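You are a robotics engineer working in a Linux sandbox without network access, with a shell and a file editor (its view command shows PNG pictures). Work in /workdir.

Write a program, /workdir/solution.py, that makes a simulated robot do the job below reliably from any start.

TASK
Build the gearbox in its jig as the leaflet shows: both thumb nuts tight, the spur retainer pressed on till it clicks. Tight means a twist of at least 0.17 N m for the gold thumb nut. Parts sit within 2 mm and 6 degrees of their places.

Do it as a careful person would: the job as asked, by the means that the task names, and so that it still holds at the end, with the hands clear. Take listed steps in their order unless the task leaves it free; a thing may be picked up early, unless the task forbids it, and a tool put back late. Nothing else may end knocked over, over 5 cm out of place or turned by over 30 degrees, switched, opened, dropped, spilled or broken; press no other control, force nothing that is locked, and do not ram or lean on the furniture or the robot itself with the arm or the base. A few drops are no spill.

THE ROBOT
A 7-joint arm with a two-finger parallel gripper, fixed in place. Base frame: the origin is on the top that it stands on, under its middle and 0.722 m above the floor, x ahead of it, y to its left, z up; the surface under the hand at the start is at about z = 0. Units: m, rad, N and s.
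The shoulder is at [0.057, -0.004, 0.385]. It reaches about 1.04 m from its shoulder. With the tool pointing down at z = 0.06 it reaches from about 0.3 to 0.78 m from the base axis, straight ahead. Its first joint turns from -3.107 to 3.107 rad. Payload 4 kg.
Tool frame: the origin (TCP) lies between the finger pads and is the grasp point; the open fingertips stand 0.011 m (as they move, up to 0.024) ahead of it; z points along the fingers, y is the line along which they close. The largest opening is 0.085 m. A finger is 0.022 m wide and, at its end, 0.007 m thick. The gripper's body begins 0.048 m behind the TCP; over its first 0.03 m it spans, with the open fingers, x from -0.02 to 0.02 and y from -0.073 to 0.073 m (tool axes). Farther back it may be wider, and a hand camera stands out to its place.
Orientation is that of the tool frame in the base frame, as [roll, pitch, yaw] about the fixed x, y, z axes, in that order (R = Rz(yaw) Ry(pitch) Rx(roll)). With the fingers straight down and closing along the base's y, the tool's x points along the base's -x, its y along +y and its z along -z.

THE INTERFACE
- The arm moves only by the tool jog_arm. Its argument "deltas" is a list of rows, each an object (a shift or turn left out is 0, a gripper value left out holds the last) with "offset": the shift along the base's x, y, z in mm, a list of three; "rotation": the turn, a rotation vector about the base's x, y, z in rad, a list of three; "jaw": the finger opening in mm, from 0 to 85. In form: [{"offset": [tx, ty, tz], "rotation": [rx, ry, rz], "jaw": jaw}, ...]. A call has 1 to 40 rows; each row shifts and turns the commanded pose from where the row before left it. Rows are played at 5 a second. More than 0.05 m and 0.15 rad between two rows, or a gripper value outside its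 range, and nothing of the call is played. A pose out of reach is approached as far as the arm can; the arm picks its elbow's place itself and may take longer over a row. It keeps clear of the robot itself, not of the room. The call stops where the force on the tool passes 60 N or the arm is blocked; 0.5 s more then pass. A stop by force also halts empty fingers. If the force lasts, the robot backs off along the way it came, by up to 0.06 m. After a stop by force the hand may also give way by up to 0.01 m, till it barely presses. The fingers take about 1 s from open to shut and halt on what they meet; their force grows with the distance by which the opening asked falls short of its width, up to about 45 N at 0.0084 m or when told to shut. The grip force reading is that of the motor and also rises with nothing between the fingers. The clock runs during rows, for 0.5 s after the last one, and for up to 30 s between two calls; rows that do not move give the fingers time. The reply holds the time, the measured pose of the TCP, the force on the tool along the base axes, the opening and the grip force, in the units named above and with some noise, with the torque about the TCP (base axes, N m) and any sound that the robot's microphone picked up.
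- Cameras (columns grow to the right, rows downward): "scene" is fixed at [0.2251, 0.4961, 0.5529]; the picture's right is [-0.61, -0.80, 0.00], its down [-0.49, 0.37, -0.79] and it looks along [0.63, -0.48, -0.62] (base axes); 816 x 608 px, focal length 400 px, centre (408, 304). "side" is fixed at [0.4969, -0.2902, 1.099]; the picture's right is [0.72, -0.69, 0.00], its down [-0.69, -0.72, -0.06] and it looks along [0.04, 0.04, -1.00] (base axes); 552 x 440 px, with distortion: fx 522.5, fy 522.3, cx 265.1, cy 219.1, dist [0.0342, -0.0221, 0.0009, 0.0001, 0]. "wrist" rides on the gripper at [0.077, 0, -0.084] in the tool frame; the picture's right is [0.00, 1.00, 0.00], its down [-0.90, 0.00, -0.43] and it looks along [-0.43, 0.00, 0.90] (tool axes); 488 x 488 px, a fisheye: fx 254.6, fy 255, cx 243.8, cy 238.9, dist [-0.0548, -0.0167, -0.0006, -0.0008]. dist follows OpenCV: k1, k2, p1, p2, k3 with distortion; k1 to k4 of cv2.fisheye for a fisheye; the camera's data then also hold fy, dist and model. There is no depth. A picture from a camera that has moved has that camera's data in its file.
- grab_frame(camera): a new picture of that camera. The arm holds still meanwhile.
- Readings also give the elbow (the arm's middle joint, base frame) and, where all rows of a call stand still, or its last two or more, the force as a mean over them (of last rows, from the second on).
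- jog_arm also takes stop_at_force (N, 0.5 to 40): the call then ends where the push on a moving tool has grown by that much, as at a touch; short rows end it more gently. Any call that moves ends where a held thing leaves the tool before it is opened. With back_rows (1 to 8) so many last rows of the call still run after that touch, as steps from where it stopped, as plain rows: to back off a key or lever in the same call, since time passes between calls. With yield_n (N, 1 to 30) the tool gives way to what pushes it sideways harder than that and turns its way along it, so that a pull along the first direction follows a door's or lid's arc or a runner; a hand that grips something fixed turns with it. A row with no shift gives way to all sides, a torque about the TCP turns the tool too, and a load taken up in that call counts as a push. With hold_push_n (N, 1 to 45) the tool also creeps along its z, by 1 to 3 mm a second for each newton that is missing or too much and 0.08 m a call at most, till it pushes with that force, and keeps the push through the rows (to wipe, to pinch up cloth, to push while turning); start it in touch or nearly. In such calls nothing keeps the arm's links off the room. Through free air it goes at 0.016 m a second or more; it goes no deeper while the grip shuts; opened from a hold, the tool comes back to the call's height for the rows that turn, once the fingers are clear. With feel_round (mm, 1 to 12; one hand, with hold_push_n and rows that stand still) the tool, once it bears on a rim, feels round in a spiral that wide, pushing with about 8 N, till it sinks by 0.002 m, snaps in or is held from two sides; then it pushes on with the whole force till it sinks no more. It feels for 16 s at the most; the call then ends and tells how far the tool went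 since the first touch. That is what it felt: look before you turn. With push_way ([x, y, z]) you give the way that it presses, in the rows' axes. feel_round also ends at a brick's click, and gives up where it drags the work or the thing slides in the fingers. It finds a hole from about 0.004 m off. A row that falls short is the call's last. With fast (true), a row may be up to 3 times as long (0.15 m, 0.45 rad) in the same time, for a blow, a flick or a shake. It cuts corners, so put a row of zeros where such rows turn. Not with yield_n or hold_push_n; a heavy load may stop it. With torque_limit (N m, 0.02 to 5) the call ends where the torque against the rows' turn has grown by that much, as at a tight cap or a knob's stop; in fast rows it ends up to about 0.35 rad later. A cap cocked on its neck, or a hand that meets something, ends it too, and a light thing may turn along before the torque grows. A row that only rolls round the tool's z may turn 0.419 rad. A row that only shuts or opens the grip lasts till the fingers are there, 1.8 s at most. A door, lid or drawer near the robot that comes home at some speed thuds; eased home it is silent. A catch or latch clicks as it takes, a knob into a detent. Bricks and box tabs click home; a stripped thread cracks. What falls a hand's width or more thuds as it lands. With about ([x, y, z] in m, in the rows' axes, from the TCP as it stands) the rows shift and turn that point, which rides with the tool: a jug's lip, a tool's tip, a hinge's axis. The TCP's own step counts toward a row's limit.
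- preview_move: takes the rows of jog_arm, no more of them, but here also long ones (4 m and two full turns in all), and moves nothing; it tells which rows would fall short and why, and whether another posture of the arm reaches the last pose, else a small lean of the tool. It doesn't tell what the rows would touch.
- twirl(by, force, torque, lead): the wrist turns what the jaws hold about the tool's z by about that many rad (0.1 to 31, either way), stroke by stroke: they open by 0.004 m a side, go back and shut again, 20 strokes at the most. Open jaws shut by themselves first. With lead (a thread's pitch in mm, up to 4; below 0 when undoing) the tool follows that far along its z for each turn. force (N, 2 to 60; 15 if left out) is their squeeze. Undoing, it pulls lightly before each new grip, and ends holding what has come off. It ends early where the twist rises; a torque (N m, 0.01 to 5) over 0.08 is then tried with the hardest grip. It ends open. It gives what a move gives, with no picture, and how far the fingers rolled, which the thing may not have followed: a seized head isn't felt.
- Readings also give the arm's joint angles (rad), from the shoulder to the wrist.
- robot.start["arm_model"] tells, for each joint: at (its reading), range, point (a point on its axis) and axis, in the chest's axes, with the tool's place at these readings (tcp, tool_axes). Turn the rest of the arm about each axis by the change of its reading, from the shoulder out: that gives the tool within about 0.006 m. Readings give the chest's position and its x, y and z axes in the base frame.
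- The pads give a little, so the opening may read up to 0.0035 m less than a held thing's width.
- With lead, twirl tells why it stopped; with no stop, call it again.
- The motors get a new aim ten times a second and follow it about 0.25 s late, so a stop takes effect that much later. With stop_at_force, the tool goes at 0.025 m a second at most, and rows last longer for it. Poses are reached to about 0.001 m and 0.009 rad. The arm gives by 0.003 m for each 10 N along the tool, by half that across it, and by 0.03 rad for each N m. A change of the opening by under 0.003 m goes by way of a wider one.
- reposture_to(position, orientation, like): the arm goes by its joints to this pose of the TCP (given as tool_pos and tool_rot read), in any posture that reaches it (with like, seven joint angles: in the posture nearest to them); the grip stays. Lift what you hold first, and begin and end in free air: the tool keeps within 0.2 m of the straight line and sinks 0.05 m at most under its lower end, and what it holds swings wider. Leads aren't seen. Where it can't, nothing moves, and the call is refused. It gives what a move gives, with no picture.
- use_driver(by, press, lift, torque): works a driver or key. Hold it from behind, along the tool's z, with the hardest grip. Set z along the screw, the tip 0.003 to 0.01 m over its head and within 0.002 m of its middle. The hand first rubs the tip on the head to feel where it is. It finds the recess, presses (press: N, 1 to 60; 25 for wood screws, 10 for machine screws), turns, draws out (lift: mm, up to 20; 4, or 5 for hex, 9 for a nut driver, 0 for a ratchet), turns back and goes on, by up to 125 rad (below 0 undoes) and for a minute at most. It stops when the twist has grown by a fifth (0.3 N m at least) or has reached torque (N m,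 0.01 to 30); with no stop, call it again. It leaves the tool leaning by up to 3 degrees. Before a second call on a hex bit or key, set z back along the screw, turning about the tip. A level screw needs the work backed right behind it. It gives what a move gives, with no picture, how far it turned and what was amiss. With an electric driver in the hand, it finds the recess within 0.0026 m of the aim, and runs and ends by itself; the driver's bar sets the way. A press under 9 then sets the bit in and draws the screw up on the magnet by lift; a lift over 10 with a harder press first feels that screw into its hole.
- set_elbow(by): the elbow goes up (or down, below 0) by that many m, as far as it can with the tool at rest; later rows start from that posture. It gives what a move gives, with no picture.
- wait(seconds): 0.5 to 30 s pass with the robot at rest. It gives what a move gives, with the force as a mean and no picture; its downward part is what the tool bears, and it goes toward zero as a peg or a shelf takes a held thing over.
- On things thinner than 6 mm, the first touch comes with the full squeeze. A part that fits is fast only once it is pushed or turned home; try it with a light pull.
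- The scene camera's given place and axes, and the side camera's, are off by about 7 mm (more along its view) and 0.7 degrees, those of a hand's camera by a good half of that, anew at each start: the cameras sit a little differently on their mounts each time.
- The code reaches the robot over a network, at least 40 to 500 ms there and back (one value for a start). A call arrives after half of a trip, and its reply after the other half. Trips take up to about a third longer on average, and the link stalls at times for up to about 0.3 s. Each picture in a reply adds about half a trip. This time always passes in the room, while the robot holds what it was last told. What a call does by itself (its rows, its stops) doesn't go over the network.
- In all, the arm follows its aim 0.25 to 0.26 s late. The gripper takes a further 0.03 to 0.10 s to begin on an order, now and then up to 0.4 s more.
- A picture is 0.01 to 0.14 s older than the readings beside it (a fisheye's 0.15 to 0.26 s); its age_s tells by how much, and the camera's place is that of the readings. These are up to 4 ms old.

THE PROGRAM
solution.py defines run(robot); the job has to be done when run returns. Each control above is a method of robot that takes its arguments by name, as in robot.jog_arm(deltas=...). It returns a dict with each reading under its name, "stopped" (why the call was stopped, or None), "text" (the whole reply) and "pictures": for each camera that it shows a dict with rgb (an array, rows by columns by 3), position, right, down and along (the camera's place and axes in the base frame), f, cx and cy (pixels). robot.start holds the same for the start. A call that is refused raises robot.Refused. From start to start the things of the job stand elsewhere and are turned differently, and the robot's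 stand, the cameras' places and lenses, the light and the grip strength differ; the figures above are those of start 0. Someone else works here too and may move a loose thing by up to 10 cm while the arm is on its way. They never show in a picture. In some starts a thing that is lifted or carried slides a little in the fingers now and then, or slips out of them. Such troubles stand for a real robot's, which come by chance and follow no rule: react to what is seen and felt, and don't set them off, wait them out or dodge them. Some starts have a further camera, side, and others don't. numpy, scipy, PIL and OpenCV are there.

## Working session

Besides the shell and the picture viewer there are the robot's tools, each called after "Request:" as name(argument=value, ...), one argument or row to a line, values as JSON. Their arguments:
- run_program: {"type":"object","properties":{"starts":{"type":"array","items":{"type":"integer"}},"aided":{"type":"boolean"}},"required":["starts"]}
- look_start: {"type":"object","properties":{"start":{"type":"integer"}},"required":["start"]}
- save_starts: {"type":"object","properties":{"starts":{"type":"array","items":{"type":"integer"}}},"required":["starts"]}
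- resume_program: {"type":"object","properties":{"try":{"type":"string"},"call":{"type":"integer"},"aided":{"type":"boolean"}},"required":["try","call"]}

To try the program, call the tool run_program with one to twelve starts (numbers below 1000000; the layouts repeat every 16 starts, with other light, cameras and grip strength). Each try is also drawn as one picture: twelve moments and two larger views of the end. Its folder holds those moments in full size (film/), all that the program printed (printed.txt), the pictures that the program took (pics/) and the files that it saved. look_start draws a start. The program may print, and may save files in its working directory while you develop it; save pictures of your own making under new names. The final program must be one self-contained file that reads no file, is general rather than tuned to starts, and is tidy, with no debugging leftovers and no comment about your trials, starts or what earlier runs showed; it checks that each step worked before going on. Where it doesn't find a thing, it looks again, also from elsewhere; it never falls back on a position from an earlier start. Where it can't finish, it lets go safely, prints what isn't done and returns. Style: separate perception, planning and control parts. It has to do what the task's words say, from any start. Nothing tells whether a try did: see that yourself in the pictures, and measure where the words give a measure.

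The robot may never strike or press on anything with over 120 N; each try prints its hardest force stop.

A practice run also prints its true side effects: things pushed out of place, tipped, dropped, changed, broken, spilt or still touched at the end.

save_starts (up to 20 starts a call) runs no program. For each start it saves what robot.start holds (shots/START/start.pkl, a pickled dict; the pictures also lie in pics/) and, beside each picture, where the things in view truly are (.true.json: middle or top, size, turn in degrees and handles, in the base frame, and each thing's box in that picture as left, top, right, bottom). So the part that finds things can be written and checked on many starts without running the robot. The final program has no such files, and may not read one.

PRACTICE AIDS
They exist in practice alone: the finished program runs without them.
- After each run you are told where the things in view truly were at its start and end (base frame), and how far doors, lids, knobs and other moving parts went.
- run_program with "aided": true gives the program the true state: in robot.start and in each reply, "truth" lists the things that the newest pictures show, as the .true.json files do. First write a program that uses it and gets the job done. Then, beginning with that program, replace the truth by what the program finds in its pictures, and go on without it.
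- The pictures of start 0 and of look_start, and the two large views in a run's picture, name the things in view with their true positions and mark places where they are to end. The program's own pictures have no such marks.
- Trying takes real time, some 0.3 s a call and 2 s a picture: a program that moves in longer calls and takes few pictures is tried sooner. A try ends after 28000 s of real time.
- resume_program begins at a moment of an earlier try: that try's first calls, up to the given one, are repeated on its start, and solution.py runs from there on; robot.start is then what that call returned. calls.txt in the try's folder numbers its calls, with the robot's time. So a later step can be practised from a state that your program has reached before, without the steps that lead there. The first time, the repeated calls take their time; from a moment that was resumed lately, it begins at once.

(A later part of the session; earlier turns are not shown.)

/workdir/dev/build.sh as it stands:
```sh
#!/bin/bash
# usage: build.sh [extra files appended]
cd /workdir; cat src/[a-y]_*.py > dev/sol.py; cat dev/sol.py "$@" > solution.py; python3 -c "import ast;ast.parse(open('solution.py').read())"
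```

Request:
run_program(
  starts=[122,96,97,99,102,103,105,106,109],
  aided=true,
)

```text
start 122: the program ran to its end; ended at 564 s after 327 calls; force stops 0; side effects: none; picture: runs/030_start122/film.png
truly, at the start (base frame, m): gearbox case middle [0.524, -0.088, 0.026], turned -134.0 degrees; small red bearing middle [0.469, 0.168, 0.004], turned 175.0 degrees; large blue bearing middle [0.586, 0.088, 0.004], turned -158.0 degrees; small red bearing middle [0.282, 0.113, 0.004], turned -178.0 degrees; large blue bearing middle [0.583, 0.244, 0.004], turned -121.0 degrees; idler pin middle [0.502, 0.067, 0.011], turned 163.0 degrees; top shaft middle [0.259, -0.365, 0.031], turned 48.0 degrees; differential gear middle [0.211, -0.189, 0.021], turned -41.0 degrees; idler gear middle [0.258, -0.017, 0.006], turned 56.0 degrees; gearbox cover middle [0.451, 0.308, 0.016], turned 51.0 degrees; slipper plate middle [0.415, 0.145, 0.004], turned -123.0 degrees; yellow spur gear middle [0.179, -0.255, 0.004], turned -135.0 degrees; gold thumb nut middle [0.273, -0.12, 0.006], turned -148.0 degrees; gold thumb nut middle [0.472, -0.219, 0.006], turned 39.0 degrees; spur retainer middle [0.482, 0.099, 0.007], turned -145.0 degrees; new rotor middle [0.764, 0.248, 0.057], turned -135.0 degrees
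truly, at the end (base frame, m): gearbox case middle [0.391, -0.025, 0.038], turned -135.0 degrees; small red bearing middle [0.469, 0.168, 0.004], turned 175.0 degrees; large blue bearing middle [0.368, -0.048, 0.025], turned -179.0 degrees; small red bearing middle [0.415, -0.001, 0.025], turned 153.0 degrees; large blue bearing middle [0.583, 0.244, 0.004], turned -121.0 degrees; idler pin middle [0.396, -0.02, 0.032], turned 164.0 degrees; top shaft middle [0.415, 0.0, 0.052], turned 48.0 degrees; differential gear middle [0.368, -0.048, 0.042], turned -39.0 degrees; idler gear middle [0.395, -0.02, 0.035], turned 107.0 degrees; gearbox cover middle [0.451, 0.308, 0.016], turned 51.0 degrees; slipper plate middle [0.415, 0.145, 0.004], turned -123.0 degrees; yellow spur gear middle [0.113, -0.2, 0.004], turned -136.0 degrees; gold thumb nut middle [0.273, -0.12, 0.006], turned -148.0 degrees; gold thumb nut middle [0.472, -0.219, 0.006], turned 39.0 degrees; spur retainer middle [0.482, 0.099, 0.007], turned -145.0 degrees; gearbox leaflet middle [0.617, -0.256, 0.133], turned -134.0 degrees
small red bearing: it slipped out of the fingers

start 96: the program ran to its end; ended at 854 s after 413 calls; force stops 0; side effects: none; picture: runs/030_start96/film.png
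truly, at the start (base frame, m): gearbox case middle [0.661, -0.125, 0.026], turned -28.0 degrees; small red bearing middle [0.529, -0.005, 0.004], turned -92.0 degrees; large blue bearing middle [0.34, -0.088, 0.004], turned 179.0 degrees; small red bearing middle [0.347, -0.026, 0.004], turned -150.0 degrees; large blue bearing middle [0.495, -0.24, 0.004], turned 83.0 degrees; idler pin middle [0.583, -0.036, 0.011], turned -126.0 degrees; top shaft middle [0.72, -0.465, 0.031], turned -32.0 degrees; differential gear middle [0.716, -0.358, 0.021], turned -55.0 degrees; idler gear middle [0.617, -0.43, 0.006], turned 4.0 degrees; gearbox cover middle [0.447, 0.082, 0.016], turned -50.0 degrees; slipper plate middle [0.591, -0.317, 0.004], turned -59.0 degrees; yellow spur gear middle [0.749, -0.269, 0.004], turned 108.0 degrees; gold thumb nut middle [0.553, -0.442, 0.006], turned -175.0 degrees; gold thumb nut middle [0.991, -0.21, 0.006], turned 83.0 degrees; spur retainer middle [0.423, -0.093, 0.007], turned -64.0 degrees; gearbox leaflet middle [0.802, 0.038, 0.133], turned -39.0 degrees
truly, at the end (base frame, m): gearbox case middle [0.591, -0.174, 0.038], turned -45.0 degrees; small red bearing middle [0.566, -0.15, 0.025], turned -99.0 degrees; large blue bearing middle [0.34, -0.088, 0.004], turned 179.0 degrees; small red bearing middle [0.347, -0.026, 0.004], turned -150.0 degrees; large blue bearing middle [0.614, -0.197, 0.025], turned 84.0 degrees; idler pin middle [0.585, -0.169, 0.032], turned -131.0 degrees; top shaft middle [0.566, -0.149, 0.052], turned -3.0 degrees; differential gear middle [0.613, -0.197, 0.042], turned 100.0 degrees; idler gear middle [0.585, -0.169, 0.035], turned -47.0 degrees; gearbox cover middle [0.447, 0.082, 0.016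], turned -50.0 degrees; slipper plate middle [0.591, -0.318, 0.004], turned -59.0 degrees; yellow spur gear middle [0.756, -0.268, 0.004], turned 112.0 degrees; gold thumb nut middle [0.553, -0.442, 0.006], turned -175.0 degrees; gold thumb nut middle [0.991, -0.21, 0.006], turned 83.0 degrees; spur retainer middle [0.423, -0.093, 0.007], turned -64.0 degrees; gearbox leaflet middle [0.802, 0.038, 0.133], turned -39.0 degrees
differential gear: forced
top shaft: forced

start 97: the program ran to its end; ended at 979 s after 557 calls; force stops 0; side effects: none; picture: runs/030_start97/film.png
truly, at the start (base frame, m): gearbox case middle [0.142, 0.614, 0.026], turned 45.0 degrees; small red bearing middle [0.221, 0.328, 0.004], turned 161.0 degrees; large blue bearing middle [0.171, 0.287, 0.004], turned -69.0 degrees; small red bearing middle [0.05, 0.271, 0.004], turned 104.0 degrees; large blue bearing middle [0.039, 0.393, 0.004], turned 73.0 degrees; idler pin middle [0.141, 0.494, 0.011], turned 146.0 degrees; top shaft middle [0.136, 0.393, 0.031], turned 98.0 degrees; differential gear middle [0.386, 0.666, 0.021], turned -54.0 degrees; idler gear middle [0.25, 0.398, 0.006], turned 52.0 degrees; gearbox cover middle [0.268, 0.242, 0.016], turned -121.0 degrees; slipper plate middle [0.421, 0.542, 0.004], turned 136.0 degrees; yellow spur gear middle [0.417, 0.74, 0.004], turned -41.0 degrees; gold thumb nut middle [0.481, 0.472, 0.006], turned -71.0 degrees; gold thumb nut middle [0.309, 0.655, 0.006], turned -98.0 degrees; spur retainer middle [-0.017, 0.254, 0.007], turned -76.0 degrees
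truly, at the end (base frame, m): gearbox case middle [0.245, 0.521, 0.038], turned 45.0 degrees; small red bearing middle [0.221, 0.497, 0.025], turned 135.0 degrees; large blue bearing middle [0.171, 0.287, 0.004], turned -69.0 degrees; small red bearing middle [0.05, 0.271, 0.004], turned 104.0 degrees; large blue bearing middle [0.268, 0.545, 0.025], turned 75.0 degrees; idler pin middle [0.239, 0.516, 0.032], turned 146.0 degrees; top shaft middle [0.222, 0.498, 0.052], turned -73.0 degrees; differential gear middle [0.269, 0.546, 0.042], turned -47.0 degrees; idler gear middle [0.239, 0.516, 0.035], turned -2.0 degrees; gearbox cover middle [0.268, 0.242, 0.016], turned -121.0 degrees; slipper plate middle [0.421, 0.542, 0.004], turned 136.0 degrees; yellow spur gear middle [0.417, 0.74, 0.004], turned -41.0 degrees; gold thumb nut middle [0.481, 0.472, 0.006], turned -71.0 degrees; gold thumb nut middle [0.309, 0.655, 0.006], turned -98.0 degrees; spur retainer middle [-0.017, 0.254, 0.007], turned -76.0 degrees; gearbox leaflet middle [0.054, 0.765, 0.133], turned 48.0 degrees
differential gear: forced
top shaft: forced

start 99: the program ran to its end; ended at 867 s after 488 calls; force stops 0; side effects: none; picture: runs/030_start99/film.png
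truly, at the start (base frame, m): gearbox case middle [0.079, -0.648, 0.026], turned -153.0 degrees; small red bearing middle [0.329, -0.36, 0.004], turned -104.0 degrees; large blue bearing middle [0.12, -0.362, 0.004], turned 42.0 degrees; small red bearing middle [0.339, -0.434, 0.004], turned 130.0 degrees; large blue bearing middle [0.256, -0.714, 0.004], turned -133.0 degrees; idler pin middle [0.351, -0.537, 0.011], turned -83.0 degrees; top shaft middle [0.274, -0.839, 0.031], turned -75.0 degrees; differential gear middle [0.311, -0.595, 0.021], turned -104.0 degrees; idler gear middle [0.312, -0.692, 0.006], turned 27.0 degrees; gearbox cover middle [0.26, -0.263, 0.016], turned -172.0 degrees; slipper plate middle [0.062, -0.43, 0.004], turned -96.0 degrees; yellow spur gear middle [0.176, -0.791, 0.004], turned -14.0 degrees; gold thumb nut middle [0.199, -0.695, 0.006], turned -108.0 degrees; gold thumb nut middle [0.156, -0.491, 0.006], turned 20.0 degrees; spur retainer middle [0.096, -0.307, 0.007], turned -95.0 degrees
truly, at the end (base frame, m): gearbox case middle [0.245, -0.541, 0.038], turned -90.0 degrees; small red bearing middle [0.329, -0.36, 0.004], turned -104.0 degrees; large blue bearing middle [0.12, -0.362, 0.004], turned 42.0 degrees; small red bearing middle [0.245, -0.507, 0.025], turned 117.0 degrees; large blue bearing middle [0.245, -0.574, 0.025], turned -127.0 degrees; idler pin middle [0.245, -0.533, 0.032], turned -85.0 degrees; top shaft middle [0.244, -0.507, 0.052], turned 8.0 degrees; differential gear middle [0.245, -0.574, 0.042], turned -86.0 degrees; idler gear middle [0.245, -0.533, 0.035], turned 116.0 degrees; gearbox cover middle [0.26, -0.263, 0.016], turned -172.0 degrees; slipper plate middle [0.062, -0.43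, 0.004], turned -96.0 degrees; yellow spur gear middle [0.176, -0.791, 0.004], turned -14.0 degrees; gold thumb nut middle [0.199, -0.695, 0.006], turned -108.0 degrees; gold thumb nut middle [0.156, -0.491, 0.006], turned 20.0 degrees; spur retainer middle [0.096, -0.307, 0.007], turned -95.0 degrees; gearbox leaflet middle [0.527, -0.661, 0.133], turned -83.0 degrees
differential gear: forced
top shaft: forced

start 102: the program ran to its end; ended at 1001 s after 434 calls; force stops 0; side effects: none; picture: runs/030_start102/film.png
truly, at the start (base frame, m): gearbox case middle [0.332, -0.467, 0.026], turned -87.0 degrees; small red bearing middle [-0.028, -0.384, 0.004], turned 115.0 degrees; large blue bearing middle [0.276, -0.274, 0.004], turned -149.0 degrees; small red bearing middle [0.266, -0.41, 0.004], turned -175.0 degrees; large blue bearing middle [-0.002, -0.315, 0.004], turned 174.0 degrees; idler pin middle [0.177, -0.843, 0.011], turned -134.0 degrees; top shaft middle [0.262, -0.521, 0.031], turned 139.0 degrees; differential gear middle [0.417, -0.764, 0.021], turned -92.0 degrees; idler gear middle [0.243, -0.782, 0.006], turned -93.0 degrees; gearbox cover middle [0.184, -0.263, 0.016], turned 109.0 degrees; slipper plate middle [0.127, -0.777, 0.004], turned 63.0 degrees; yellow spur gear middle [-0.003, -0.515, 0.004], turned 41.0 degrees; gold thumb nut middle [0.095, -0.517, 0.006], turned 61.0 degrees; gold thumb nut middle [0.179, -0.675, 0.006], turned 158.0 degrees; spur retainer middle [0.048, -0.403, 0.007], turned 156.0 degrees; gearbox leaflet middle [0.492, -0.496, 0.133], turned -90.0 degrees
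truly, at the end (base frame, m): gearbox case middle [0.196, -0.492, 0.038], turned -90.0 degrees; small red bearing middle [-0.028, -0.384, 0.004], turned 115.0 degrees; large blue bearing middle [0.196, -0.525, 0.025], turned -171.0 degrees; small red bearing middle [0.195, -0.457, 0.025], turned 135.0 degrees; large blue bearing middle [-0.002, -0.315, 0.004], turned 174.0 degrees; idler pin middle [0.196, -0.484, 0.032], turned -141.0 degrees; top shaft middle [0.225, -0.293, 0.009], turned 8.0 degrees; differential gear middle [0.196, -0.525, 0.042], turned -90.0 degrees; idler gear middle [0.196, -0.484, 0.035], turned -87.0 degrees; gearbox cover middle [0.184, -0.263, 0.016], turned 109.0 degrees; slipper plate middle [0.127, -0.777, 0.004], turned 63.0 degrees; yellow spur gear middle [-0.003, -0.515, 0.004], turned 41.0 degrees; gold thumb nut middle [0.095, -0.517, 0.006], turned 61.0 degrees; gold thumb nut middle [0.179, -0.675, 0.006], turned 158.0 degrees; spur retainer middle [0.048, -0.403, 0.007], turned 156.0 degrees; gearbox leaflet middle [0.492, -0.496, 0.133], turned -90.0 degrees
differential gear: forced
top shaft: forced

start 103: the program ran to its end; ended at 670 s after 411 calls; force stops 0; side effects: none; picture: runs/030_start103/film.png
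truly, at the start (base frame, m): gearbox case middle [0.493, 0.397, 0.026], turned -18.0 degrees; small red bearing middle [0.372, 0.182, 0.004], turned 116.0 degrees; large blue bearing middle [0.472, 0.216, 0.004], turned 136.0 degrees; small red bearing middle [0.152, 0.302, 0.004], turned 105.0 degrees; large blue bearing middle [0.222, 0.303, 0.004], turned -149.0 degrees; idler pin middle [0.324, 0.399, 0.011], turned -125.0 degrees; top shaft middle [0.771, 0.208, 0.031], turned 30.0 degrees; differential gear middle [0.681, 0.094, 0.021], turned 63.0 degrees; idler gear middle [0.626, 0.349, 0.006], turned -80.0 degrees; gearbox cover middle [0.249, 0.466, 0.016], turned 2.0 degrees; slipper plate middle [0.655, 0.232, 0.004], turned 33.0 degrees; yellow spur gear middle [0.784, 0.389, 0.004], turned 37.0 degrees; gold thumb nut middle [0.563, 0.152, 0.006], turned -67.0 degrees; gold thumb nut middle [0.707, 0.34, 0.006], turned 95.0 degrees; spur retainer middle [0.292, 0.124, 0.007], turned 158.0 degrees
truly, at the end (base frame, m): gearbox case middle [0.442, 0.295, 0.038], turned 1.0 degrees; small red bearing middle [0.408, 0.295, 0.025], turned 125.0 degrees; large blue bearing middle [0.474, 0.296, 0.025], turned 152.0 degrees; small red bearing middle [0.152, 0.302, 0.004], turned 105.0 degrees; large blue bearing middle [0.222, 0.303, 0.004], turned -149.0 degrees; idler pin middle [0.435, 0.295, 0.032], turned -123.0 degrees; top shaft middle [0.408, 0.295, 0.052], turned -117.0 degrees; differential gear middle [0.474, 0.296, 0.042], turned 54.0 degrees; idler gear middle [0.435, 0.295, 0.035], turned 6.0 degrees; gearbox cover middle [0.249, 0.466, 0.016], turned 2.0 degrees; slipper plate middle [0.655, 0.232, 0.004], turned 33.0 degrees;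 yellow spur gear middle [0.784, 0.389, 0.004], turned 37.0 degrees; gold thumb nut middle [0.563, 0.152, 0.006], turned -67.0 degrees; gold thumb nut middle [0.707, 0.34, 0.006], turned 95.0 degrees; spur retainer middle [0.292, 0.124, 0.007], turned 158.0 degrees; gearbox leaflet middle [0.457, 0.61, 0.133], turned 0.0 degrees
idler gear: the idler gear is not where it was seen
differential gear: forced
top shaft: forced

start 105: the program ran to its end; ended at 894 s after 449 calls; force stops 0; side effects: none; picture: runs/030_start105/film.png
truly, at the start (base frame, m): gearbox case middle [0.419, 0.238, 0.026], turned 112.0 degrees; small red bearing middle [0.357, 0.465, 0.004], turned -78.0 degrees; large blue bearing middle [0.163, 0.197, 0.004], turned 128.0 degrees; small red bearing middle [0.138, 0.417, 0.004], turned 151.0 degrees; large blue bearing middle [0.18, 0.324, 0.004], turned 105.0 degrees; idler pin middle [0.221, 0.181, 0.011], turned 67.0 degrees; top shaft middle [0.329, -0.019, 0.008], turned 93.0 degrees; differential gear middle [0.299, 0.087, 0.021], turned -3.0 degrees; idler gear middle [0.133, 0.13, 0.006], turned 138.0 degrees; gearbox cover middle [0.381, 0.561, 0.016], turned -27.0 degrees; slipper plate middle [0.225, 0.061, 0.004], turned 40.0 degrees; yellow spur gear middle [0.251, -0.065, 0.004], turned 16.0 degrees; gold thumb nut middle [0.354, 0.085, 0.006], turned -124.0 degrees; gold thumb nut middle [0.176, -0.028, 0.006], turned -144.0 degrees; spur retainer middle [0.192, 0.379, 0.007], turned -108.0 degrees; gearbox leaflet middle [0.609, 0.259, 0.133], turned -88.0 degrees
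truly, at the end (base frame, m): gearbox case middle [0.295, 0.259, 0.038], turned -90.0 degrees; small red bearing middle [0.295, 0.293, 0.025], turned -45.0 degrees; large blue bearing middle [0.163, 0.197, 0.004], turned 128.0 degrees; small red bearing middle [0.138, 0.417, 0.004], turned 151.0 degrees; large blue bearing middle [0.296, 0.226, 0.025], turned 128.0 degrees; idler pin middle [0.295, 0.266, 0.032], turned 67.0 degrees; top shaft middle [0.295, 0.293, 0.052], turned 72.0 degrees; differential gear middle [0.296, 0.226, 0.042], turned -23.0 degrees; idler gear middle [0.296, 0.266, 0.035], turned -177.0 degrees; gearbox cover middle [0.381, 0.561, 0.016], turned -27.0 degrees; slipper plate middle [0.225, 0.061, 0.004], turned 40.0 degrees; yellow spur gear middle [0.251, -0.065, 0.004], turned 16.0 degrees; gold thumb nut middle [0.354, 0.085, 0.006], turned -124.0 degrees; gold thumb nut middle [0.176, -0.028, 0.006], turned -144.0 degrees; spur retainer middle [0.192, 0.379, 0.007], turned -108.0 degrees; gearbox leaflet middle [0.609, 0.259, 0.133], turned -88.0 degrees
differential gear: forced
top shaft: forced

start 106: the program ran to its end; ended at 1009 s after 419 calls; force stops 0; side effects: none; picture: runs/030_start106/film.png
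truly, at the start (base frame, m): gearbox case middle [0.524, -0.088, 0.026], turned -134.0 degrees; small red bearing middle [0.469, 0.168, 0.004], turned 175.0 degrees; large blue bearing middle [0.586, 0.088, 0.004], turned -158.0 degrees; small red bearing middle [0.282, 0.113, 0.004], turned -178.0 degrees; large blue bearing middle [0.583, 0.244, 0.004], turned -121.0 degrees; top shaft middle [0.259, -0.365, 0.031], turned 48.0 degrees; differential gear middle [0.211, -0.189, 0.021], turned -41.0 degrees; idler gear middle [0.258, -0.017, 0.006], turned 56.0 degrees; gearbox cover middle [0.451, 0.308, 0.016], turned 51.0 degrees; slipper plate middle [0.415, 0.145, 0.004], turned -123.0 degrees; yellow spur gear middle [0.179, -0.255, 0.004], turned -135.0 degrees; gold thumb nut middle [0.273, -0.12, 0.006], turned -148.0 degrees; gold thumb nut middle [0.472, -0.219, 0.006], turned 39.0 degrees; spur retainer middle [0.482, 0.099, 0.007], turned -145.0 degrees
truly, at the end (base frame, m): gearbox case middle [0.392, -0.026, 0.038], turned -134.0 degrees; small red bearing middle [0.469, 0.168, 0.004], turned 175.0 degrees; large blue bearing middle [0.369, -0.05, 0.025], turned -177.0 degrees; small red bearing middle [0.415, -0.002, 0.025], turned -154.0 degrees; large blue bearing middle [0.583, 0.244, 0.004], turned -121.0 degrees; idler pin middle [0.396, -0.021, 0.032], turned 162.0 degrees; top shaft middle [0.388, -0.113, 0.014], turned 67.0 degrees; differential gear middle [0.369, -0.05, 0.042], turned -70.0 degrees; idler gear middle [0.396, -0.021, 0.035], turned 107.0 degrees; gearbox cover middle [0.451, 0.308, 0.016], turned 51.0 degrees; slipper plate middle [0.415, 0.145, 0.004], turned -123.0 degrees; yellow spur gear middle [0.179, -0.255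, 0.004], turned -135.0 degrees; gold thumb nut middle [0.273, -0.119, 0.006], turned -148.0 degrees; gold thumb nut middle [0.472, -0.219, 0.006], turned 39.0 degrees; spur retainer middle [0.482, 0.099, 0.007], turned -145.0 degrees; gearbox leaflet middle [0.617, -0.256, 0.133], turned -134.0 degrees
differential gear: forced
top shaft: forced

start 109: the program ran to its end; ended at 925 s after 456 calls; force stops 0; side effects: none; picture: runs/030_start109/film.png
truly, at the start (base frame, m): gearbox case middle [0.422, 0.292, 0.026], turned -77.0 degrees; small red bearing middle [0.172, 0.315, 0.004], turned 55.0 degrees; large blue bearing middle [0.37, 0.493, 0.004], turned -168.0 degrees; small red bearing middle [0.186, 0.544, 0.004], turned -40.0 degrees; large blue bearing middle [0.22, 0.333, 0.004], turned 84.0 degrees; idler pin middle [0.305, 0.102, 0.011], turned -14.0 degrees; top shaft middle [0.197, 0.22, 0.031], turned 76.0 degrees; differential gear middle [0.211, 0.046, 0.021], turned 62.0 degrees; idler gear middle [0.254, -0.052, 0.006], turned -16.0 degrees; gearbox cover middle [0.446, 0.489, 0.016], turned 88.0 degrees; slipper plate middle [0.1, 0.295, 0.004], turned 72.0 degrees; yellow spur gear middle [0.328, 0.025, 0.004], turned 170.0 degrees; gold thumb nut middle [0.4, -0.075, 0.006], turned -32.0 degrees; gold thumb nut middle [0.197, -0.076, 0.006], turned -40.0 degrees; spur retainer middle [0.388, 0.618, 0.007], turned 112.0 degrees; new rotor middle [0.365, 0.715, 0.057], turned -90.0 degrees
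truly, at the end (base frame, m): gearbox case middle [0.295, 0.258, 0.038], turned -90.0 degrees; small red bearing middle [0.295, 0.292, 0.025], turned 20.0 degrees; large blue bearing middle [0.37, 0.493, 0.004], turned -168.0 degrees; small red bearing middle [0.186, 0.544, 0.004], turned -40.0 degrees; large blue bearing middle [0.294, 0.226, 0.025], turned 120.0 degrees; idler pin middle [0.295, 0.266, 0.032], turned -17.0 degrees; top shaft middle [0.296, 0.292, 0.052], turned -98.0 degrees; differential gear middle [0.294, 0.226, 0.042], turned 21.0 degrees; idler gear middle [0.295, 0.266, 0.035], turned 67.0 degrees; gearbox cover middle [0.446, 0.489, 0.016], turned 88.0 degrees; slipper plate middle [0.1, 0.295, 0.004], turned 72.0 degrees; yellow spur gear middle [0.328, 0.025, 0.004], turned 170.0 degrees; gold thumb nut middle [0.4, -0.075, 0.006], turned -32.0 degrees; gold thumb nut middle [0.197, -0.076, 0.006], turned -40.0 degrees; spur retainer middle [0.388, 0.618, 0.007], turned 112.0 degrees; gearbox leaflet middle [0.603, 0.261, 0.133], turned -89.0 degrees
differential gear: forced
top shaft: forced
```

```bash
cd /workdir; cp tmp/final_a.py solution.py; for s in 96 97 99 103 105 109; do echo == $s; grep -E "TRACE|!!|direct False|REFUSED|SLID" runs/030_start$s/log.txt | grep -v " 4[0-9]\.[0-9]   REF" | cut -c1-150; done
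```

```text
== 96
 477.6   SLID jog_arm t 479.7 [-1.2 39.7 53.2] tilt 3 open 24.8
 479.7 !! FORCED DROP differential gear at [116.6  11.9  40.8]
 479.7 !! differential gear: forced
 584.2   SLID jog_arm t 587.1 [-61.6 -31.7  56.5] tilt 99 open 20.8
 587.1 !! FORCED DROP top shaft at [ 127.7 -110.9   40.3]
 587.1 !! top shaft: forced
 642.8  plan  direct False w 25.0 lean 87 tip 9.6 q [-0.4  1.1  0.   1.2  0.4  0.7 -1.5]
 676.7   SLID jog_arm t 678.6 [-2.2 -0.8 -0.5] tilt 95 open 22.1
 687.9   TRACE err [-0.1 -0.2 -0.9] 0.001 [-0.36, 0.78, 0.44, 2.22, 0.88, -0.58, -0.18] None
 696.8   TRACE err [ 0.3 -0.1 -1.7] 0.003 [-0.38, 1.1, 0.48, 2.3, 0.55, -1.13, 0.14] None
 723.6  plan  direct False w 8 lean 55 tip 35.0 q [-1.   1.3  0.   1.3 -0.7  1.1 -0.6]
 758.5   TRACE err [ 0.  -0.1  0.3] 0.007 [-0.68, 0.8, 0.04, 1.45, -0.04, 0.89, 0.04] None
 767.4   TRACE err [-0.5 -0.9 -0.2] 0.003 [-0.73, 0.74, -0.03, 2.21, -0.02, -0.54, 0.04] None
 776.3   TRACE err [-0.4  0.  -0.8] 0.002 [-0.73, 1.11, -0.02, 2.3, 0.01, -1.23, 0.03] None
 852.8 !! LIMIT
== 97
 181.8   REFUSED reposture_to [-0.1230585024348323, 0.31472651498164045, 0.22107025298179925] it found no way there; nothing moved
 181.8   REFUSED reposture_to [-0.0109, 0.3522, 0.2732] it found no way there; nothing moved
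 185.5   REFUSED reposture_to [-0.12190863259400626, 0.2914611992945026, 0.1341369286157831] it found no way there; nothing moved
 193.9   REFUSED reposture_to [-0.1305761250772349, 0.28586906418316244, 0.1341369286157831] it found no way there; nothing moved
 193.9   REFUSED reposture_to [-0.12699158287914525, 0.2898263555444745, 0.1341369286157831] it found no way there; nothing moved
 212.0   REFUSED reposture_to [-0.09232846519563717, 0.38218014026861435, 0.13261083508719623] it found no way there; nothing moved
 342.9   REFUSED reposture_to [-0.18018394151294737, 0.27182825395029986, 0.3048617126162322] it found no way there; nothing moved
 342.9   REFUSED reposture_to [-0.1867522221215477, 0.28978154777712095, 0.2820704155516199] it found no way there; nothing moved
 342.9   REFUSED reposture_to [-0.17586619649335652, 0.26002642183848246, 0.331824281633727] it found no way there; nothing moved
 342.9   REFUSED reposture_to [-0.19779250061571046, 0.31995829806335363, 0.39362931650413713] it found no way there; nothing moved
 342.9   REFUSED reposture_to [-0.20436078122431078, 0.3379115918901747, 0.3708380194395248] it found no way there; nothing moved
 636.7   SLID jog_arm t 638.3 [ 2.5  1.4 53.9] tilt 24 open 23.7
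 638.3 !! FORCED DROP differential gear at [170.4  10.9  40.7]
 638.3 !! differential gear: forced
 668.0  plan  direct False w 12 lean 20 tip 24.0 q [ 1.3  1.4  0.   0.6  0.5  1.2 -0.6]
 695.3   TRACE err [-0.7  0.5 -0.9] 0.004 [1.04, 0.93, -0.26, 1.21, 0.24, 1.03, -0.39] None
 704.0   TRACE err [ 0.2 -0.2  0.1] 0.004 [0.98, 0.81, 0.02, 2.02, 0.38, -0.04, -0.39] None
 774.0   SLID jog_arm t 775.2 [31.6 35.9 58.3] tilt 58 open 20.4
 775.2 !! FORCED DROP top shaft at [-136.1   34.7   39.6]
 775.2 !! top shaft: forced
 796.4  plan  direct False w 8 lean 90 tip 30.0 q [ 1.4  0.9  0.   2.3 -0.  -0.2  0.1]
 841.9   TRACE err [ 0.2 -0.2 -0. ] 0.004 [0.45, 0.96, -0.64, 1.72, 0.58, 0.68, 1.24] None
 850.4   TRACE err [ 1.8 -0.6  0.3] 0.003 [0.46, 1.01, -0.6, 1.72, 0.61, 0.62, 1.23] None
 873.0  plan  direct False w 8 lean 55 tip 35.0 q [ 0.5  1.2  0.   1.4 -0.7  1.1 -0.5]
 903.2   TRACE err [ 1.  -0.4  0.4] 0.004 [0.99, 0.79, 0.0, 1.48, -0.0, 0.88, 0.01] None
 911.8   TRACE err [ 0.2 -0.2 -0.4] 0.005 [0.99, 0.74, -0.0, 2.23, 0.0, -0.55, 0.0] None
 911.8   SLID jog_arm t 920.4 [ 0.5 -0.2  1.7] tilt 0 open 8.1
 920.4   TRACE err [-0.3 -0.6 -0.2] 0.008 [0.99, 1.11, -0.0, 2.32, -0.0, -1.25, 0.01] None
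 979.3 !! LIMIT
== 99
 375.0  plan  direct False w 12 lean 0 tip 24.0 q [-1.   1.5  0.   0.4  0.3  1.6 -0.9]
 405.2   TRACE err [-1.  -0.2 -1. ] 0.005 [-1.23, 0.92, -0.16, 1.21, 0.15, 1.02, -0.8] None
 414.2   TRACE err [-0.2  0.4 -0.8] 0.004 [-1.56, 1.01, -0.14, 1.34, 0.17, 0.81, -0.65] None
 448.1   SLID jog_arm t 450.0 [ 67.9 -22.8  57. ] tilt 130 open 23.4
 450.0 !! FORCED DROP differential gear at [ 41.9 -42.7  40.9]
 450.0 !! differential gear: forced
 470.4  plan  direct False w 12 lean 70 tip 24.0 q [-1.9  1.4  0.   1.  -1.   1.3  2.5]
 496.8   SLID jog_arm t 498.2 [-1.5  0.5  0.8] tilt 129 open 11.6
 507.1   TRACE err [-0.   0.2 -0.1] 0.006 [-1.31, 0.83, 0.5, 1.49, -0.45, 0.93, 1.9] None
 516.0   TRACE err [0.7 0.6 0.4] 0.004 [-0.79, 1.34, 0.88, 1.3, -0.14, 1.01, 1.29] None
 549.1  plan  direct False w 12 lean 0 tip 24.0 q [-1.9  1.1  0.   1.4 -0.6  0.8 -1.4]
 572.4   TRACE err [ 0.8 -0.  -0.3] 0.003 [-1.44, 0.95, 0.29, 1.52, -0.36, 0.72, -1.81] None
 649.9   SLID jog_arm t 652.4 [ -7.8 -69.6  80. ] tilt 94 open 19.9
 652.4 !! FORCED DROP top shaft at [133.8   2.7  40.6]
 652.4 !! top shaft: forced
 713.5  plan  direct False w 8 lean 90 tip 30.0 q [-1.1  1.5  0.   0.3  0.2  1.3 -2.2]
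 751.4   TRACE err [-0.1  0.5  1. ] 0.005 [-1.45, 0.97, -0.02, 1.53, 0.27, 0.69, -1.93] None
 767.8  plan  direct False w 8 lean 50 tip 35.0 q [-1.1  1.3  0.   1.2  0.9  1.2 -2.6]
 800.2   TRACE err [0.1 0.4 0. ] 0.005 [-2.09, 0.57, -0.48, 2.1, 0.47, 0.58, -1.47] None
 808.8   TRACE err [-0.1  0.1 -0.2] 0.002 [-2.52, 1.28, -0.72, 1.5, 0.15, 1.22, -0.84] None
 867.1 !! LIMIT
== 103
 336.1 !! idler gear: the idler gear is not where it was seen
 396.2   SLID jog_arm t 397.9 [ 8.3 -2.6 53.1] tilt 0 open 24.0
 397.9 !! FORCED DROP differential gear at [ 180.3 -175.    41.1]
 397.9 !! differential gear: forced
 477.6   SLID jog_arm t 480.9 [ -2.6 -68.3  69.6] tilt 82 open 19.7
 480.9 !! FORCED DROP top shaft at [ 83.  -28.4  40.4]
 480.9 !! top shaft: forced
 564.1  plan  direct False w 8 lean 60 tip 24.0 q [ 0.1  1.5  0.   0.6 -0.6  1.5 -0.6]
 593.3   TRACE err [ 0.4 -0.4  0.2] 0.004 [0.2, 0.73, 0.09, 1.61, -0.09, 0.81, 0.08] None
 601.9   TRACE err [ 0.  -0.3  0.4] 0.003 [0.1, 0.82, -0.06, 2.38, -0.03, -0.84, 0.05] None
 610.5   TRACE err [-0.4  0.   0.2] 0.002 [0.12, 1.29, -0.04, 2.41, 0.0, -1.61, 0.04] None
 670.3 !! LIMIT
== 105
 356.0   SLID jog_arm t 357.3 [ 0.6  0.2 -1.5] tilt 1 open 7.9
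 452.3   SLID jog_arm t 454.1 [ 5.7 -0.1 53. ] tilt 0 open 24.8
 454.1 !! FORCED DROP differential gear at [163.9  18.6  41.2]
 454.1 !! differential gear: forced
 544.3  plan  direct False w 8 lean 100 tip 29.0 q [-0.1  0.9  0.   2.4 -0.  -0.2  0.1]
 606.4   TRACE err [-0.6 -0.2 -0.8] 0.004 [1.24, 0.89, 0.26, 1.6, -0.35, 0.69, -1.33] None
 615.2   TRACE err [-0.3  0.5  0.5] 0.002 [1.23, 0.95, 0.24, 1.6, -0.36, 0.64, -1.32] None
 634.9  plan  direct False w 8 lean 40 tip 35.0 q [ 1.6  1.5  0.   1.   0.8  1.4 -2.6]
 656.9   SLID jog_arm t 666.1 [-1.3  0.   0.9] tilt 40 open 7.5
 666.1   TRACE err [ 0.1 -0.3  0.3] 0.006 [0.87, 0.81, -0.45, 1.55, 0.42, 0.88, -2.0] None
 674.8   TRACE err [-0.4  0.2 -0.3] 0.009 [0.49, 1.38, -0.78, 0.92, 0.25, 1.45, -0.99] None
 713.4   SLID jog_arm t 715.7 [-75.9 -50.4  74.9] tilt 99 open 20.4
 715.7 !! FORCED DROP top shaft at [-109.1  -48.1   41.4]
 715.7 !! top shaft: forced
 776.7  plan  direct False w 8 lean 65 tip 35.0 q [1.3 1.4 0.  0.7 0.2 1.6 0.2]
 811.7   TRACE err [ 0.3 -0.5 -0.3] 0.005 [1.05, 0.46, -0.02, 2.08, 0.02, 0.03, -0.01] None
 821.2   TRACE err [-0.7 -0.9 -0.8] 0.005 [1.08, 1.31, 0.0, 2.36, 0.0, -1.66, 0.0] None
 893.2 !! LIMIT
== 109
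 461.0   SLID jog_arm t 463.1 [ 4.7 49.4 56.5] tilt 24 open 23.5
 463.1 !! FORCED DROP differential gear at [107.6  15.6  42.6]
 463.1 !! differential gear: forced
 590.2  plan  direct False w 12 lean 20 tip 24.0 q [-0.3  1.   0.   2.2 -1.   0.6  0.8]
 633.0   TRACE err [-1.3 -0.2 -0.2] 0.006 [1.07, 0.8, 0.19, 1.6, -0.6, 0.92, -0.92] None
 641.7   TRACE err [-0.5 -1.1 -0.8] 0.005 [1.03, 0.93, 0.14, 1.62, -0.65, 0.79, -0.84] None
 717.0   SLID jog_arm t 719.0 [ 8.  68.2 75.8] tilt 99 open 19.9
 719.0 !! FORCED DROP top shaft at [-57.3 -58.3  42. ]
 719.0 !! top shaft: forced
 736.1  plan  direct False w 8 lean 100 tip 29.0 q [ 1.1  0.9  0.   2.4 -0.  -0.1 -0.2]
 784.5   TRACE err [ 0.2  1.  -0.6] 0.004 [1.5, 0.81, 0.2, 2.05, -0.5, 0.33, -1.15] None
 784.5   SLID jog_arm t 791.5 [-0.6  0.2  1.7] tilt 99 open 7.6
 802.5  plan  direct False w 8 lean 55 tip 35.0 q [1.9 1.2 0.  1.7 0.8 0.9 0.3]
 837.9   TRACE err [0.  0.5 0. ] 0.006 [1.17, 0.83, -0.01, 1.39, 0.0, 0.93, 0.0] None
 846.6   TRACE err [0.5 0.3 0.8] 0.004 [1.17, 0.75, 0.0, 2.17, 0.02, -0.49, -0.01] None
 855.3   TRACE err [-0.1 -0.1 -0.5] 0.004 [1.17, 1.09, -0.0, 2.26, 0.01, -1.17, -0.0] None
 924.4 !! LIMIT
```

```bash
cd /workdir; for s in 102 106; do echo == $s; grep -v through runs/030_start$s/log.txt | sed -n '/FORCED DROP/,$p' | grep -v "gearbox #\|swing from"| cut -c1-175; done
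```

```text
== 102
 476.1 !! FORCED DROP differential gear at [86.  78.  41.5]
 476.1 !! differential gear: forced
 526.0  inspect #48 differential gear False guess [ 345.  -670.1   14. ] 0.00 | differential gear s0.19 at [ 340.5 -659.1   33.8] tilt 24 ERR [ 74.5 -95.1  12.8] ttilt 24
 609.6  inspect #53 differential gear True guess [ 268.2 -567.    15.4] 0.26 | differential gear s0.36 at [ 265.9 -564.1   21.8] tilt 24 ERR [-0.1 -0.1  0.8] ttilt 24
 639.4  inspect #56 differential gear True guess [ 333.4 -757.3   15.4] 0.12 | differential gear s0.30 at [ 333.3 -768.4   18.5] tilt 128 ERR [  67.3 -204.4   -2.5] ttilt 24
 698.0  inspect #59 differential gear False guess [ 180.6 -671.2   14. ] 0.12 | differential gear s0.15 at [ 189.8 -664.7   21. ] tilt 0 ERR [ -75.2 -101.7    0. ] ttilt 24
 841.9  plan  direct False w 12 lean 10 tip 24.0 q [-1.3  1.   0.   1.6 -0.5  0.4  0.3]
 852.6   refit #74 confirm True differential gear s0.52 at [ 266.1 -564.    21.8] tilt 24 ERR [ 1.1 -1.   0.8] ttilt 24
 865.4   grasp True 12 False 12.0 31.7 F [ 0.1 -0.2 -0.1]
 875.8   TRACE err [ 0.4 -0.1  1. ] 0.000 [-1.28, 0.78, 0.07, 1.56, -0.4, 0.62, 0.18] None
 886.5   TRACE err [0.9 0.8 1.4] 0.005 [-0.92, 0.82, 0.19, 1.89, -0.36, 0.64, -0.13] None
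 893.8   touch [ 0.3 -0.1  8.2] F [-0.3 -0.1  0.6]
 909.1  inspect #76 differential gear True guess [ 279.1 -323.2   14. ] 0.00 | differential gear s0.51 at [ 278.4 -322.1   21. ] tilt 0 ERR [-0.6 -0.1  0. ] ttilt 0
 909.1  plan  direct True w 12 lean 0 tip 24.0 q [-1.   0.8  0.   2.1 -0.   0.2 -2.1]
 915.3   refit #77 confirm True differential gear s0.62 at [ 279.3 -322.    21. ] tilt 0 ERR [0.3 0.  0. ] ttilt 0
 927.2   grasp True 12 False 11.9 32.1 F [-0.4  0.   0.1]
 945.2   touch [ 0.2 -0.2  3.2] F [0.5 0.8 0.1]
 953.2   refit #79 check_seated True differential gear s0.57 at [ 195.5 -525.    42. ] tilt 0 ERR [-0.5 -0.   0. ] ttilt 0
 953.2 ===== 6 top shaft call 410 cpu 282
 953.2  plan  direct True w 8 lean 0 tip 35.0 q [-1.2  1.   0.   1.4 -0.   0.7 -1.7]
 959.9   refit #80 confirm True top shaft s0.62 at [ 261.9 -521.    30.8] tilt 0 ERR [-0.1  0.  -0.2] ttilt 0
 970.9   grasp True 8 False 7.6 31.7 F [ 0.1 -0.2  0.1]
 973.5   SLID jog_arm t 975.6 [-83.2  26.9  69.1] tilt 87 open 19.7
 975.6 !! FORCED DROP top shaft at [-45.9  -9.3  41.6]
 975.6 !! top shaft: forced
 988.8 !! LIMIT
 988.8 end cpu 294
== 106
 470.6 !! FORCED DROP differential gear at [134.4 -30.7  40.6]
 470.6 !! differential gear: forced
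 509.1  inspect #48 differential gear False guess [ 242.9 -143.3   14. ] 0.00 | differential gear s0.13 at [ 261.8 -109.3   21.8] tilt 24 ERR [ 12.8 -27.3   0.8] ttilt 24
 592.5  inspect #53 differential gear True guess [249.7 -85.7  15.4] 0.25 | differential gear s0.38 at [248.7 -82.   21.8] tilt 24 ERR [0.7 0.  0.8] ttilt 24
 626.8  inspect #56 differential gear False guess [351.2 -71.3  34.8] 0.12 | differential gear s0.22 at [346.5 -74.4  30.5] tilt 128 ERR [98.5  6.6  9.5] ttilt 24
 677.2  inspect #59 differential gear False guess [ 279.5 -296.9   14. ] 0.10 | differential gear s0.26 at [ 299.6 -318.5   18.5] tilt 128 ERR [  51.6 -237.5   -2.5] ttilt 24
 818.4  plan  direct False w 12 lean 40 tip 24.0 q [-0.4  0.8  0.   2.4 -0.1  0.2 -0.2]
 826.9   refit #74 confirm True differential gear s0.58 at [248.  -80.   21.8] tilt 24 ERR [ 1.  -0.   0.8] ttilt 24
 840.1   grasp True 12 False 11.7 24.4 F [-0.   0.   0.5]
 840.1   SLID jog_arm t 841.8 [-3.3  0.1  1. ] tilt 24 open 11.7
 850.8   TRACE err [-0.   0.6  0.2] 0.002 [-0.38, 0.47, 0.03, 2.21, -0.03, 0.47, -0.32] None
 865.2   TRACE err [ 0.5  0.2 -0.6] 0.002 [-0.16, 1.31, -0.13, 0.85, -0.35, 1.51, -0.66] None
 872.6   touch [0.7 0.5 7.5] F [-0.4  0.9  0.6]
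 887.6  inspect #76 differential gear True guess [586.8  88.6  14. ] 0.00 | differential gear s0.55 at [584.4  90.6  21. ] tilt 0 ERR [-0.6 -0.4  0. ] ttilt 0
 887.6  plan  direct True w 12 lean 0 tip 24.0 q [ 0.2  1.   0.   1.5 -0.   0.6 -2.1]
 895.9   refit #77 confirm True differential gear s0.52 at [585.2  90.9  21. ] tilt 0 ERR [ 0.2 -0.1  0. ] ttilt 0
 904.4   grasp True 12 False 11.8 24.9 F [ 0.2 -0.1  0.2]
 925.1   touch [ 0.5 -0.2  2.9] F [-0.7 -0.4 -0.4]
 934.5   refit #79 check_seated True differential gear s0.53 at [368.6 -49.6  42. ] tilt 0 ERR [-0.4  0.4  0. ] ttilt 0
 934.5 ===== 6 top shaft call 390 cpu 265
 934.5  plan  direct True w 8 lean 0 tip 35.0 q [-1.1  0.8  0.   2.  -0.   0.3  0. ]
 945.1   refit #80 confirm True top shaft s0.44 at [ 260.  -365.3   30.8] tilt 0 ERR [ 1.  -0.3 -0.2] ttilt 0
 958.3   grasp True 8 False 8.3 24.5 F [ 0.3 -0.1  0.1]
 960.9   SLID jog_arm t 964.8 [-20.4  31.2  69.8] tilt 81 open 20.7
 964.8 !! FORCED DROP top shaft at [40.4 87.7 41. ]
 964.8 !! top shaft: forced
 992.9  inspect #83 top shaft False guess [ 342.1 -240.8   14. ] 0.00 | top shaft s0.26 at [ 359.7 -240.2   22.5] tilt 99 ERR [ -28.3 -127.2    8.5] ttilt 81
 992.9 !! LIMIT
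 992.9 end cpu 287
```

```bash
cd /workdir; grep "inspect.*idler pin" runs/030_start97/log.txt | cut -c1-170; dev/build.sh; cp solution.py tmp/final_b.py; rm -rf tmp/src_031; cp -r src tmp/src_031; diff tmp/final_a.py solution.py; md5sum solution.py
```

```text
 166.1  inspect #27 idler pin True guess [142.1 493.9  11. ] 0.00 | idler pin s0.35 at [141.5 493.5  10.7] tilt 0 ERR [ 0.5 -0.5 -0.3] ttilt 0
 198.6  inspect #30 idler pin True guess [-121.4  281.2   11. ] 0.14 | idler pin s0.33 at [-134.1  279.6    3.8] tilt 90 ERR [-275.1 -214.4   -7.2] ttilt 0
 212.0  inspect #32 idler pin False guess [221.5 344.8  11. ] 0.13 | idler pin s-0.09 at [218.9 331.7   7.5] tilt 49 ERR [  77.9 -162.3   -3.5] ttilt 0
 236.5  inspect #35 idler pin True guess [-142.1  259.8   11. ] 0.13 | idler pin s0.31 at [-133.4  273.5    3.8] tilt 90 ERR [-274.4 -220.5   -7.2] ttilt 0
 315.8  inspect #50 idler pin True guess [-117.1  238.2   11. ] 0.18 | idler pin s0.28 at [-121.4  248.3    3.8] tilt 90 ERR [-262.4 -245.7   -7.2] ttilt 0
 342.9  inspect #53 idler pin False guess [-135.5  251.2   11. ] 0.14 | idler pin s0.23 at [-134.1  254.     3.8] tilt 90 ERR [-275.1 -240.    -7.2] ttilt 0
 350.1  inspect #55 idler pin False guess [-142.8  169.6   11. ] 0.12 | idler pin s0.23 at [-134.1  254.     3.8] tilt 90 ERR [-275.1 -240.    -7.2] ttilt 0
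1682a1683,1690
>     def trace(self, goal):
>         """Takes the tool in rows along the way that a move by the joints would take it."""
>         angles = np.linspace(self.joints, posture(goal), 41)[1:-1]
>         poses = [self.aim, *(self.linkage.place(joints)[0] for joints in angles), goal]
>         rows = [{"offset": (end.p - start.p).tolist(), "rotation": rotvec(end.R @ start.R.T).tolist()}
>                 for start, end in itertools.pairwise(poses)]
>         self.call("jog_arm", goal, deltas=rows, stop_at_force=12)
> 
1689,1690c1697,1700
<             self.shunned.append(goal)
<             raise
---
>             if not self.held_width:
>                 self.shunned.append(goal)
>                 raise
>             self.trace(goal)
2109c2119,2120
<                 self.arm.touch(Pose(at_height(self.arm.tool.p, 0), self.arm.tool.R))
---
>                 with suppress(Dropped):
>                     self.arm.touch(Pose(at_height(self.arm.tool.p, 0), self.arm.tool.R))
e44771803b9daeedc36480d2d3f0a11b  solution.py
```

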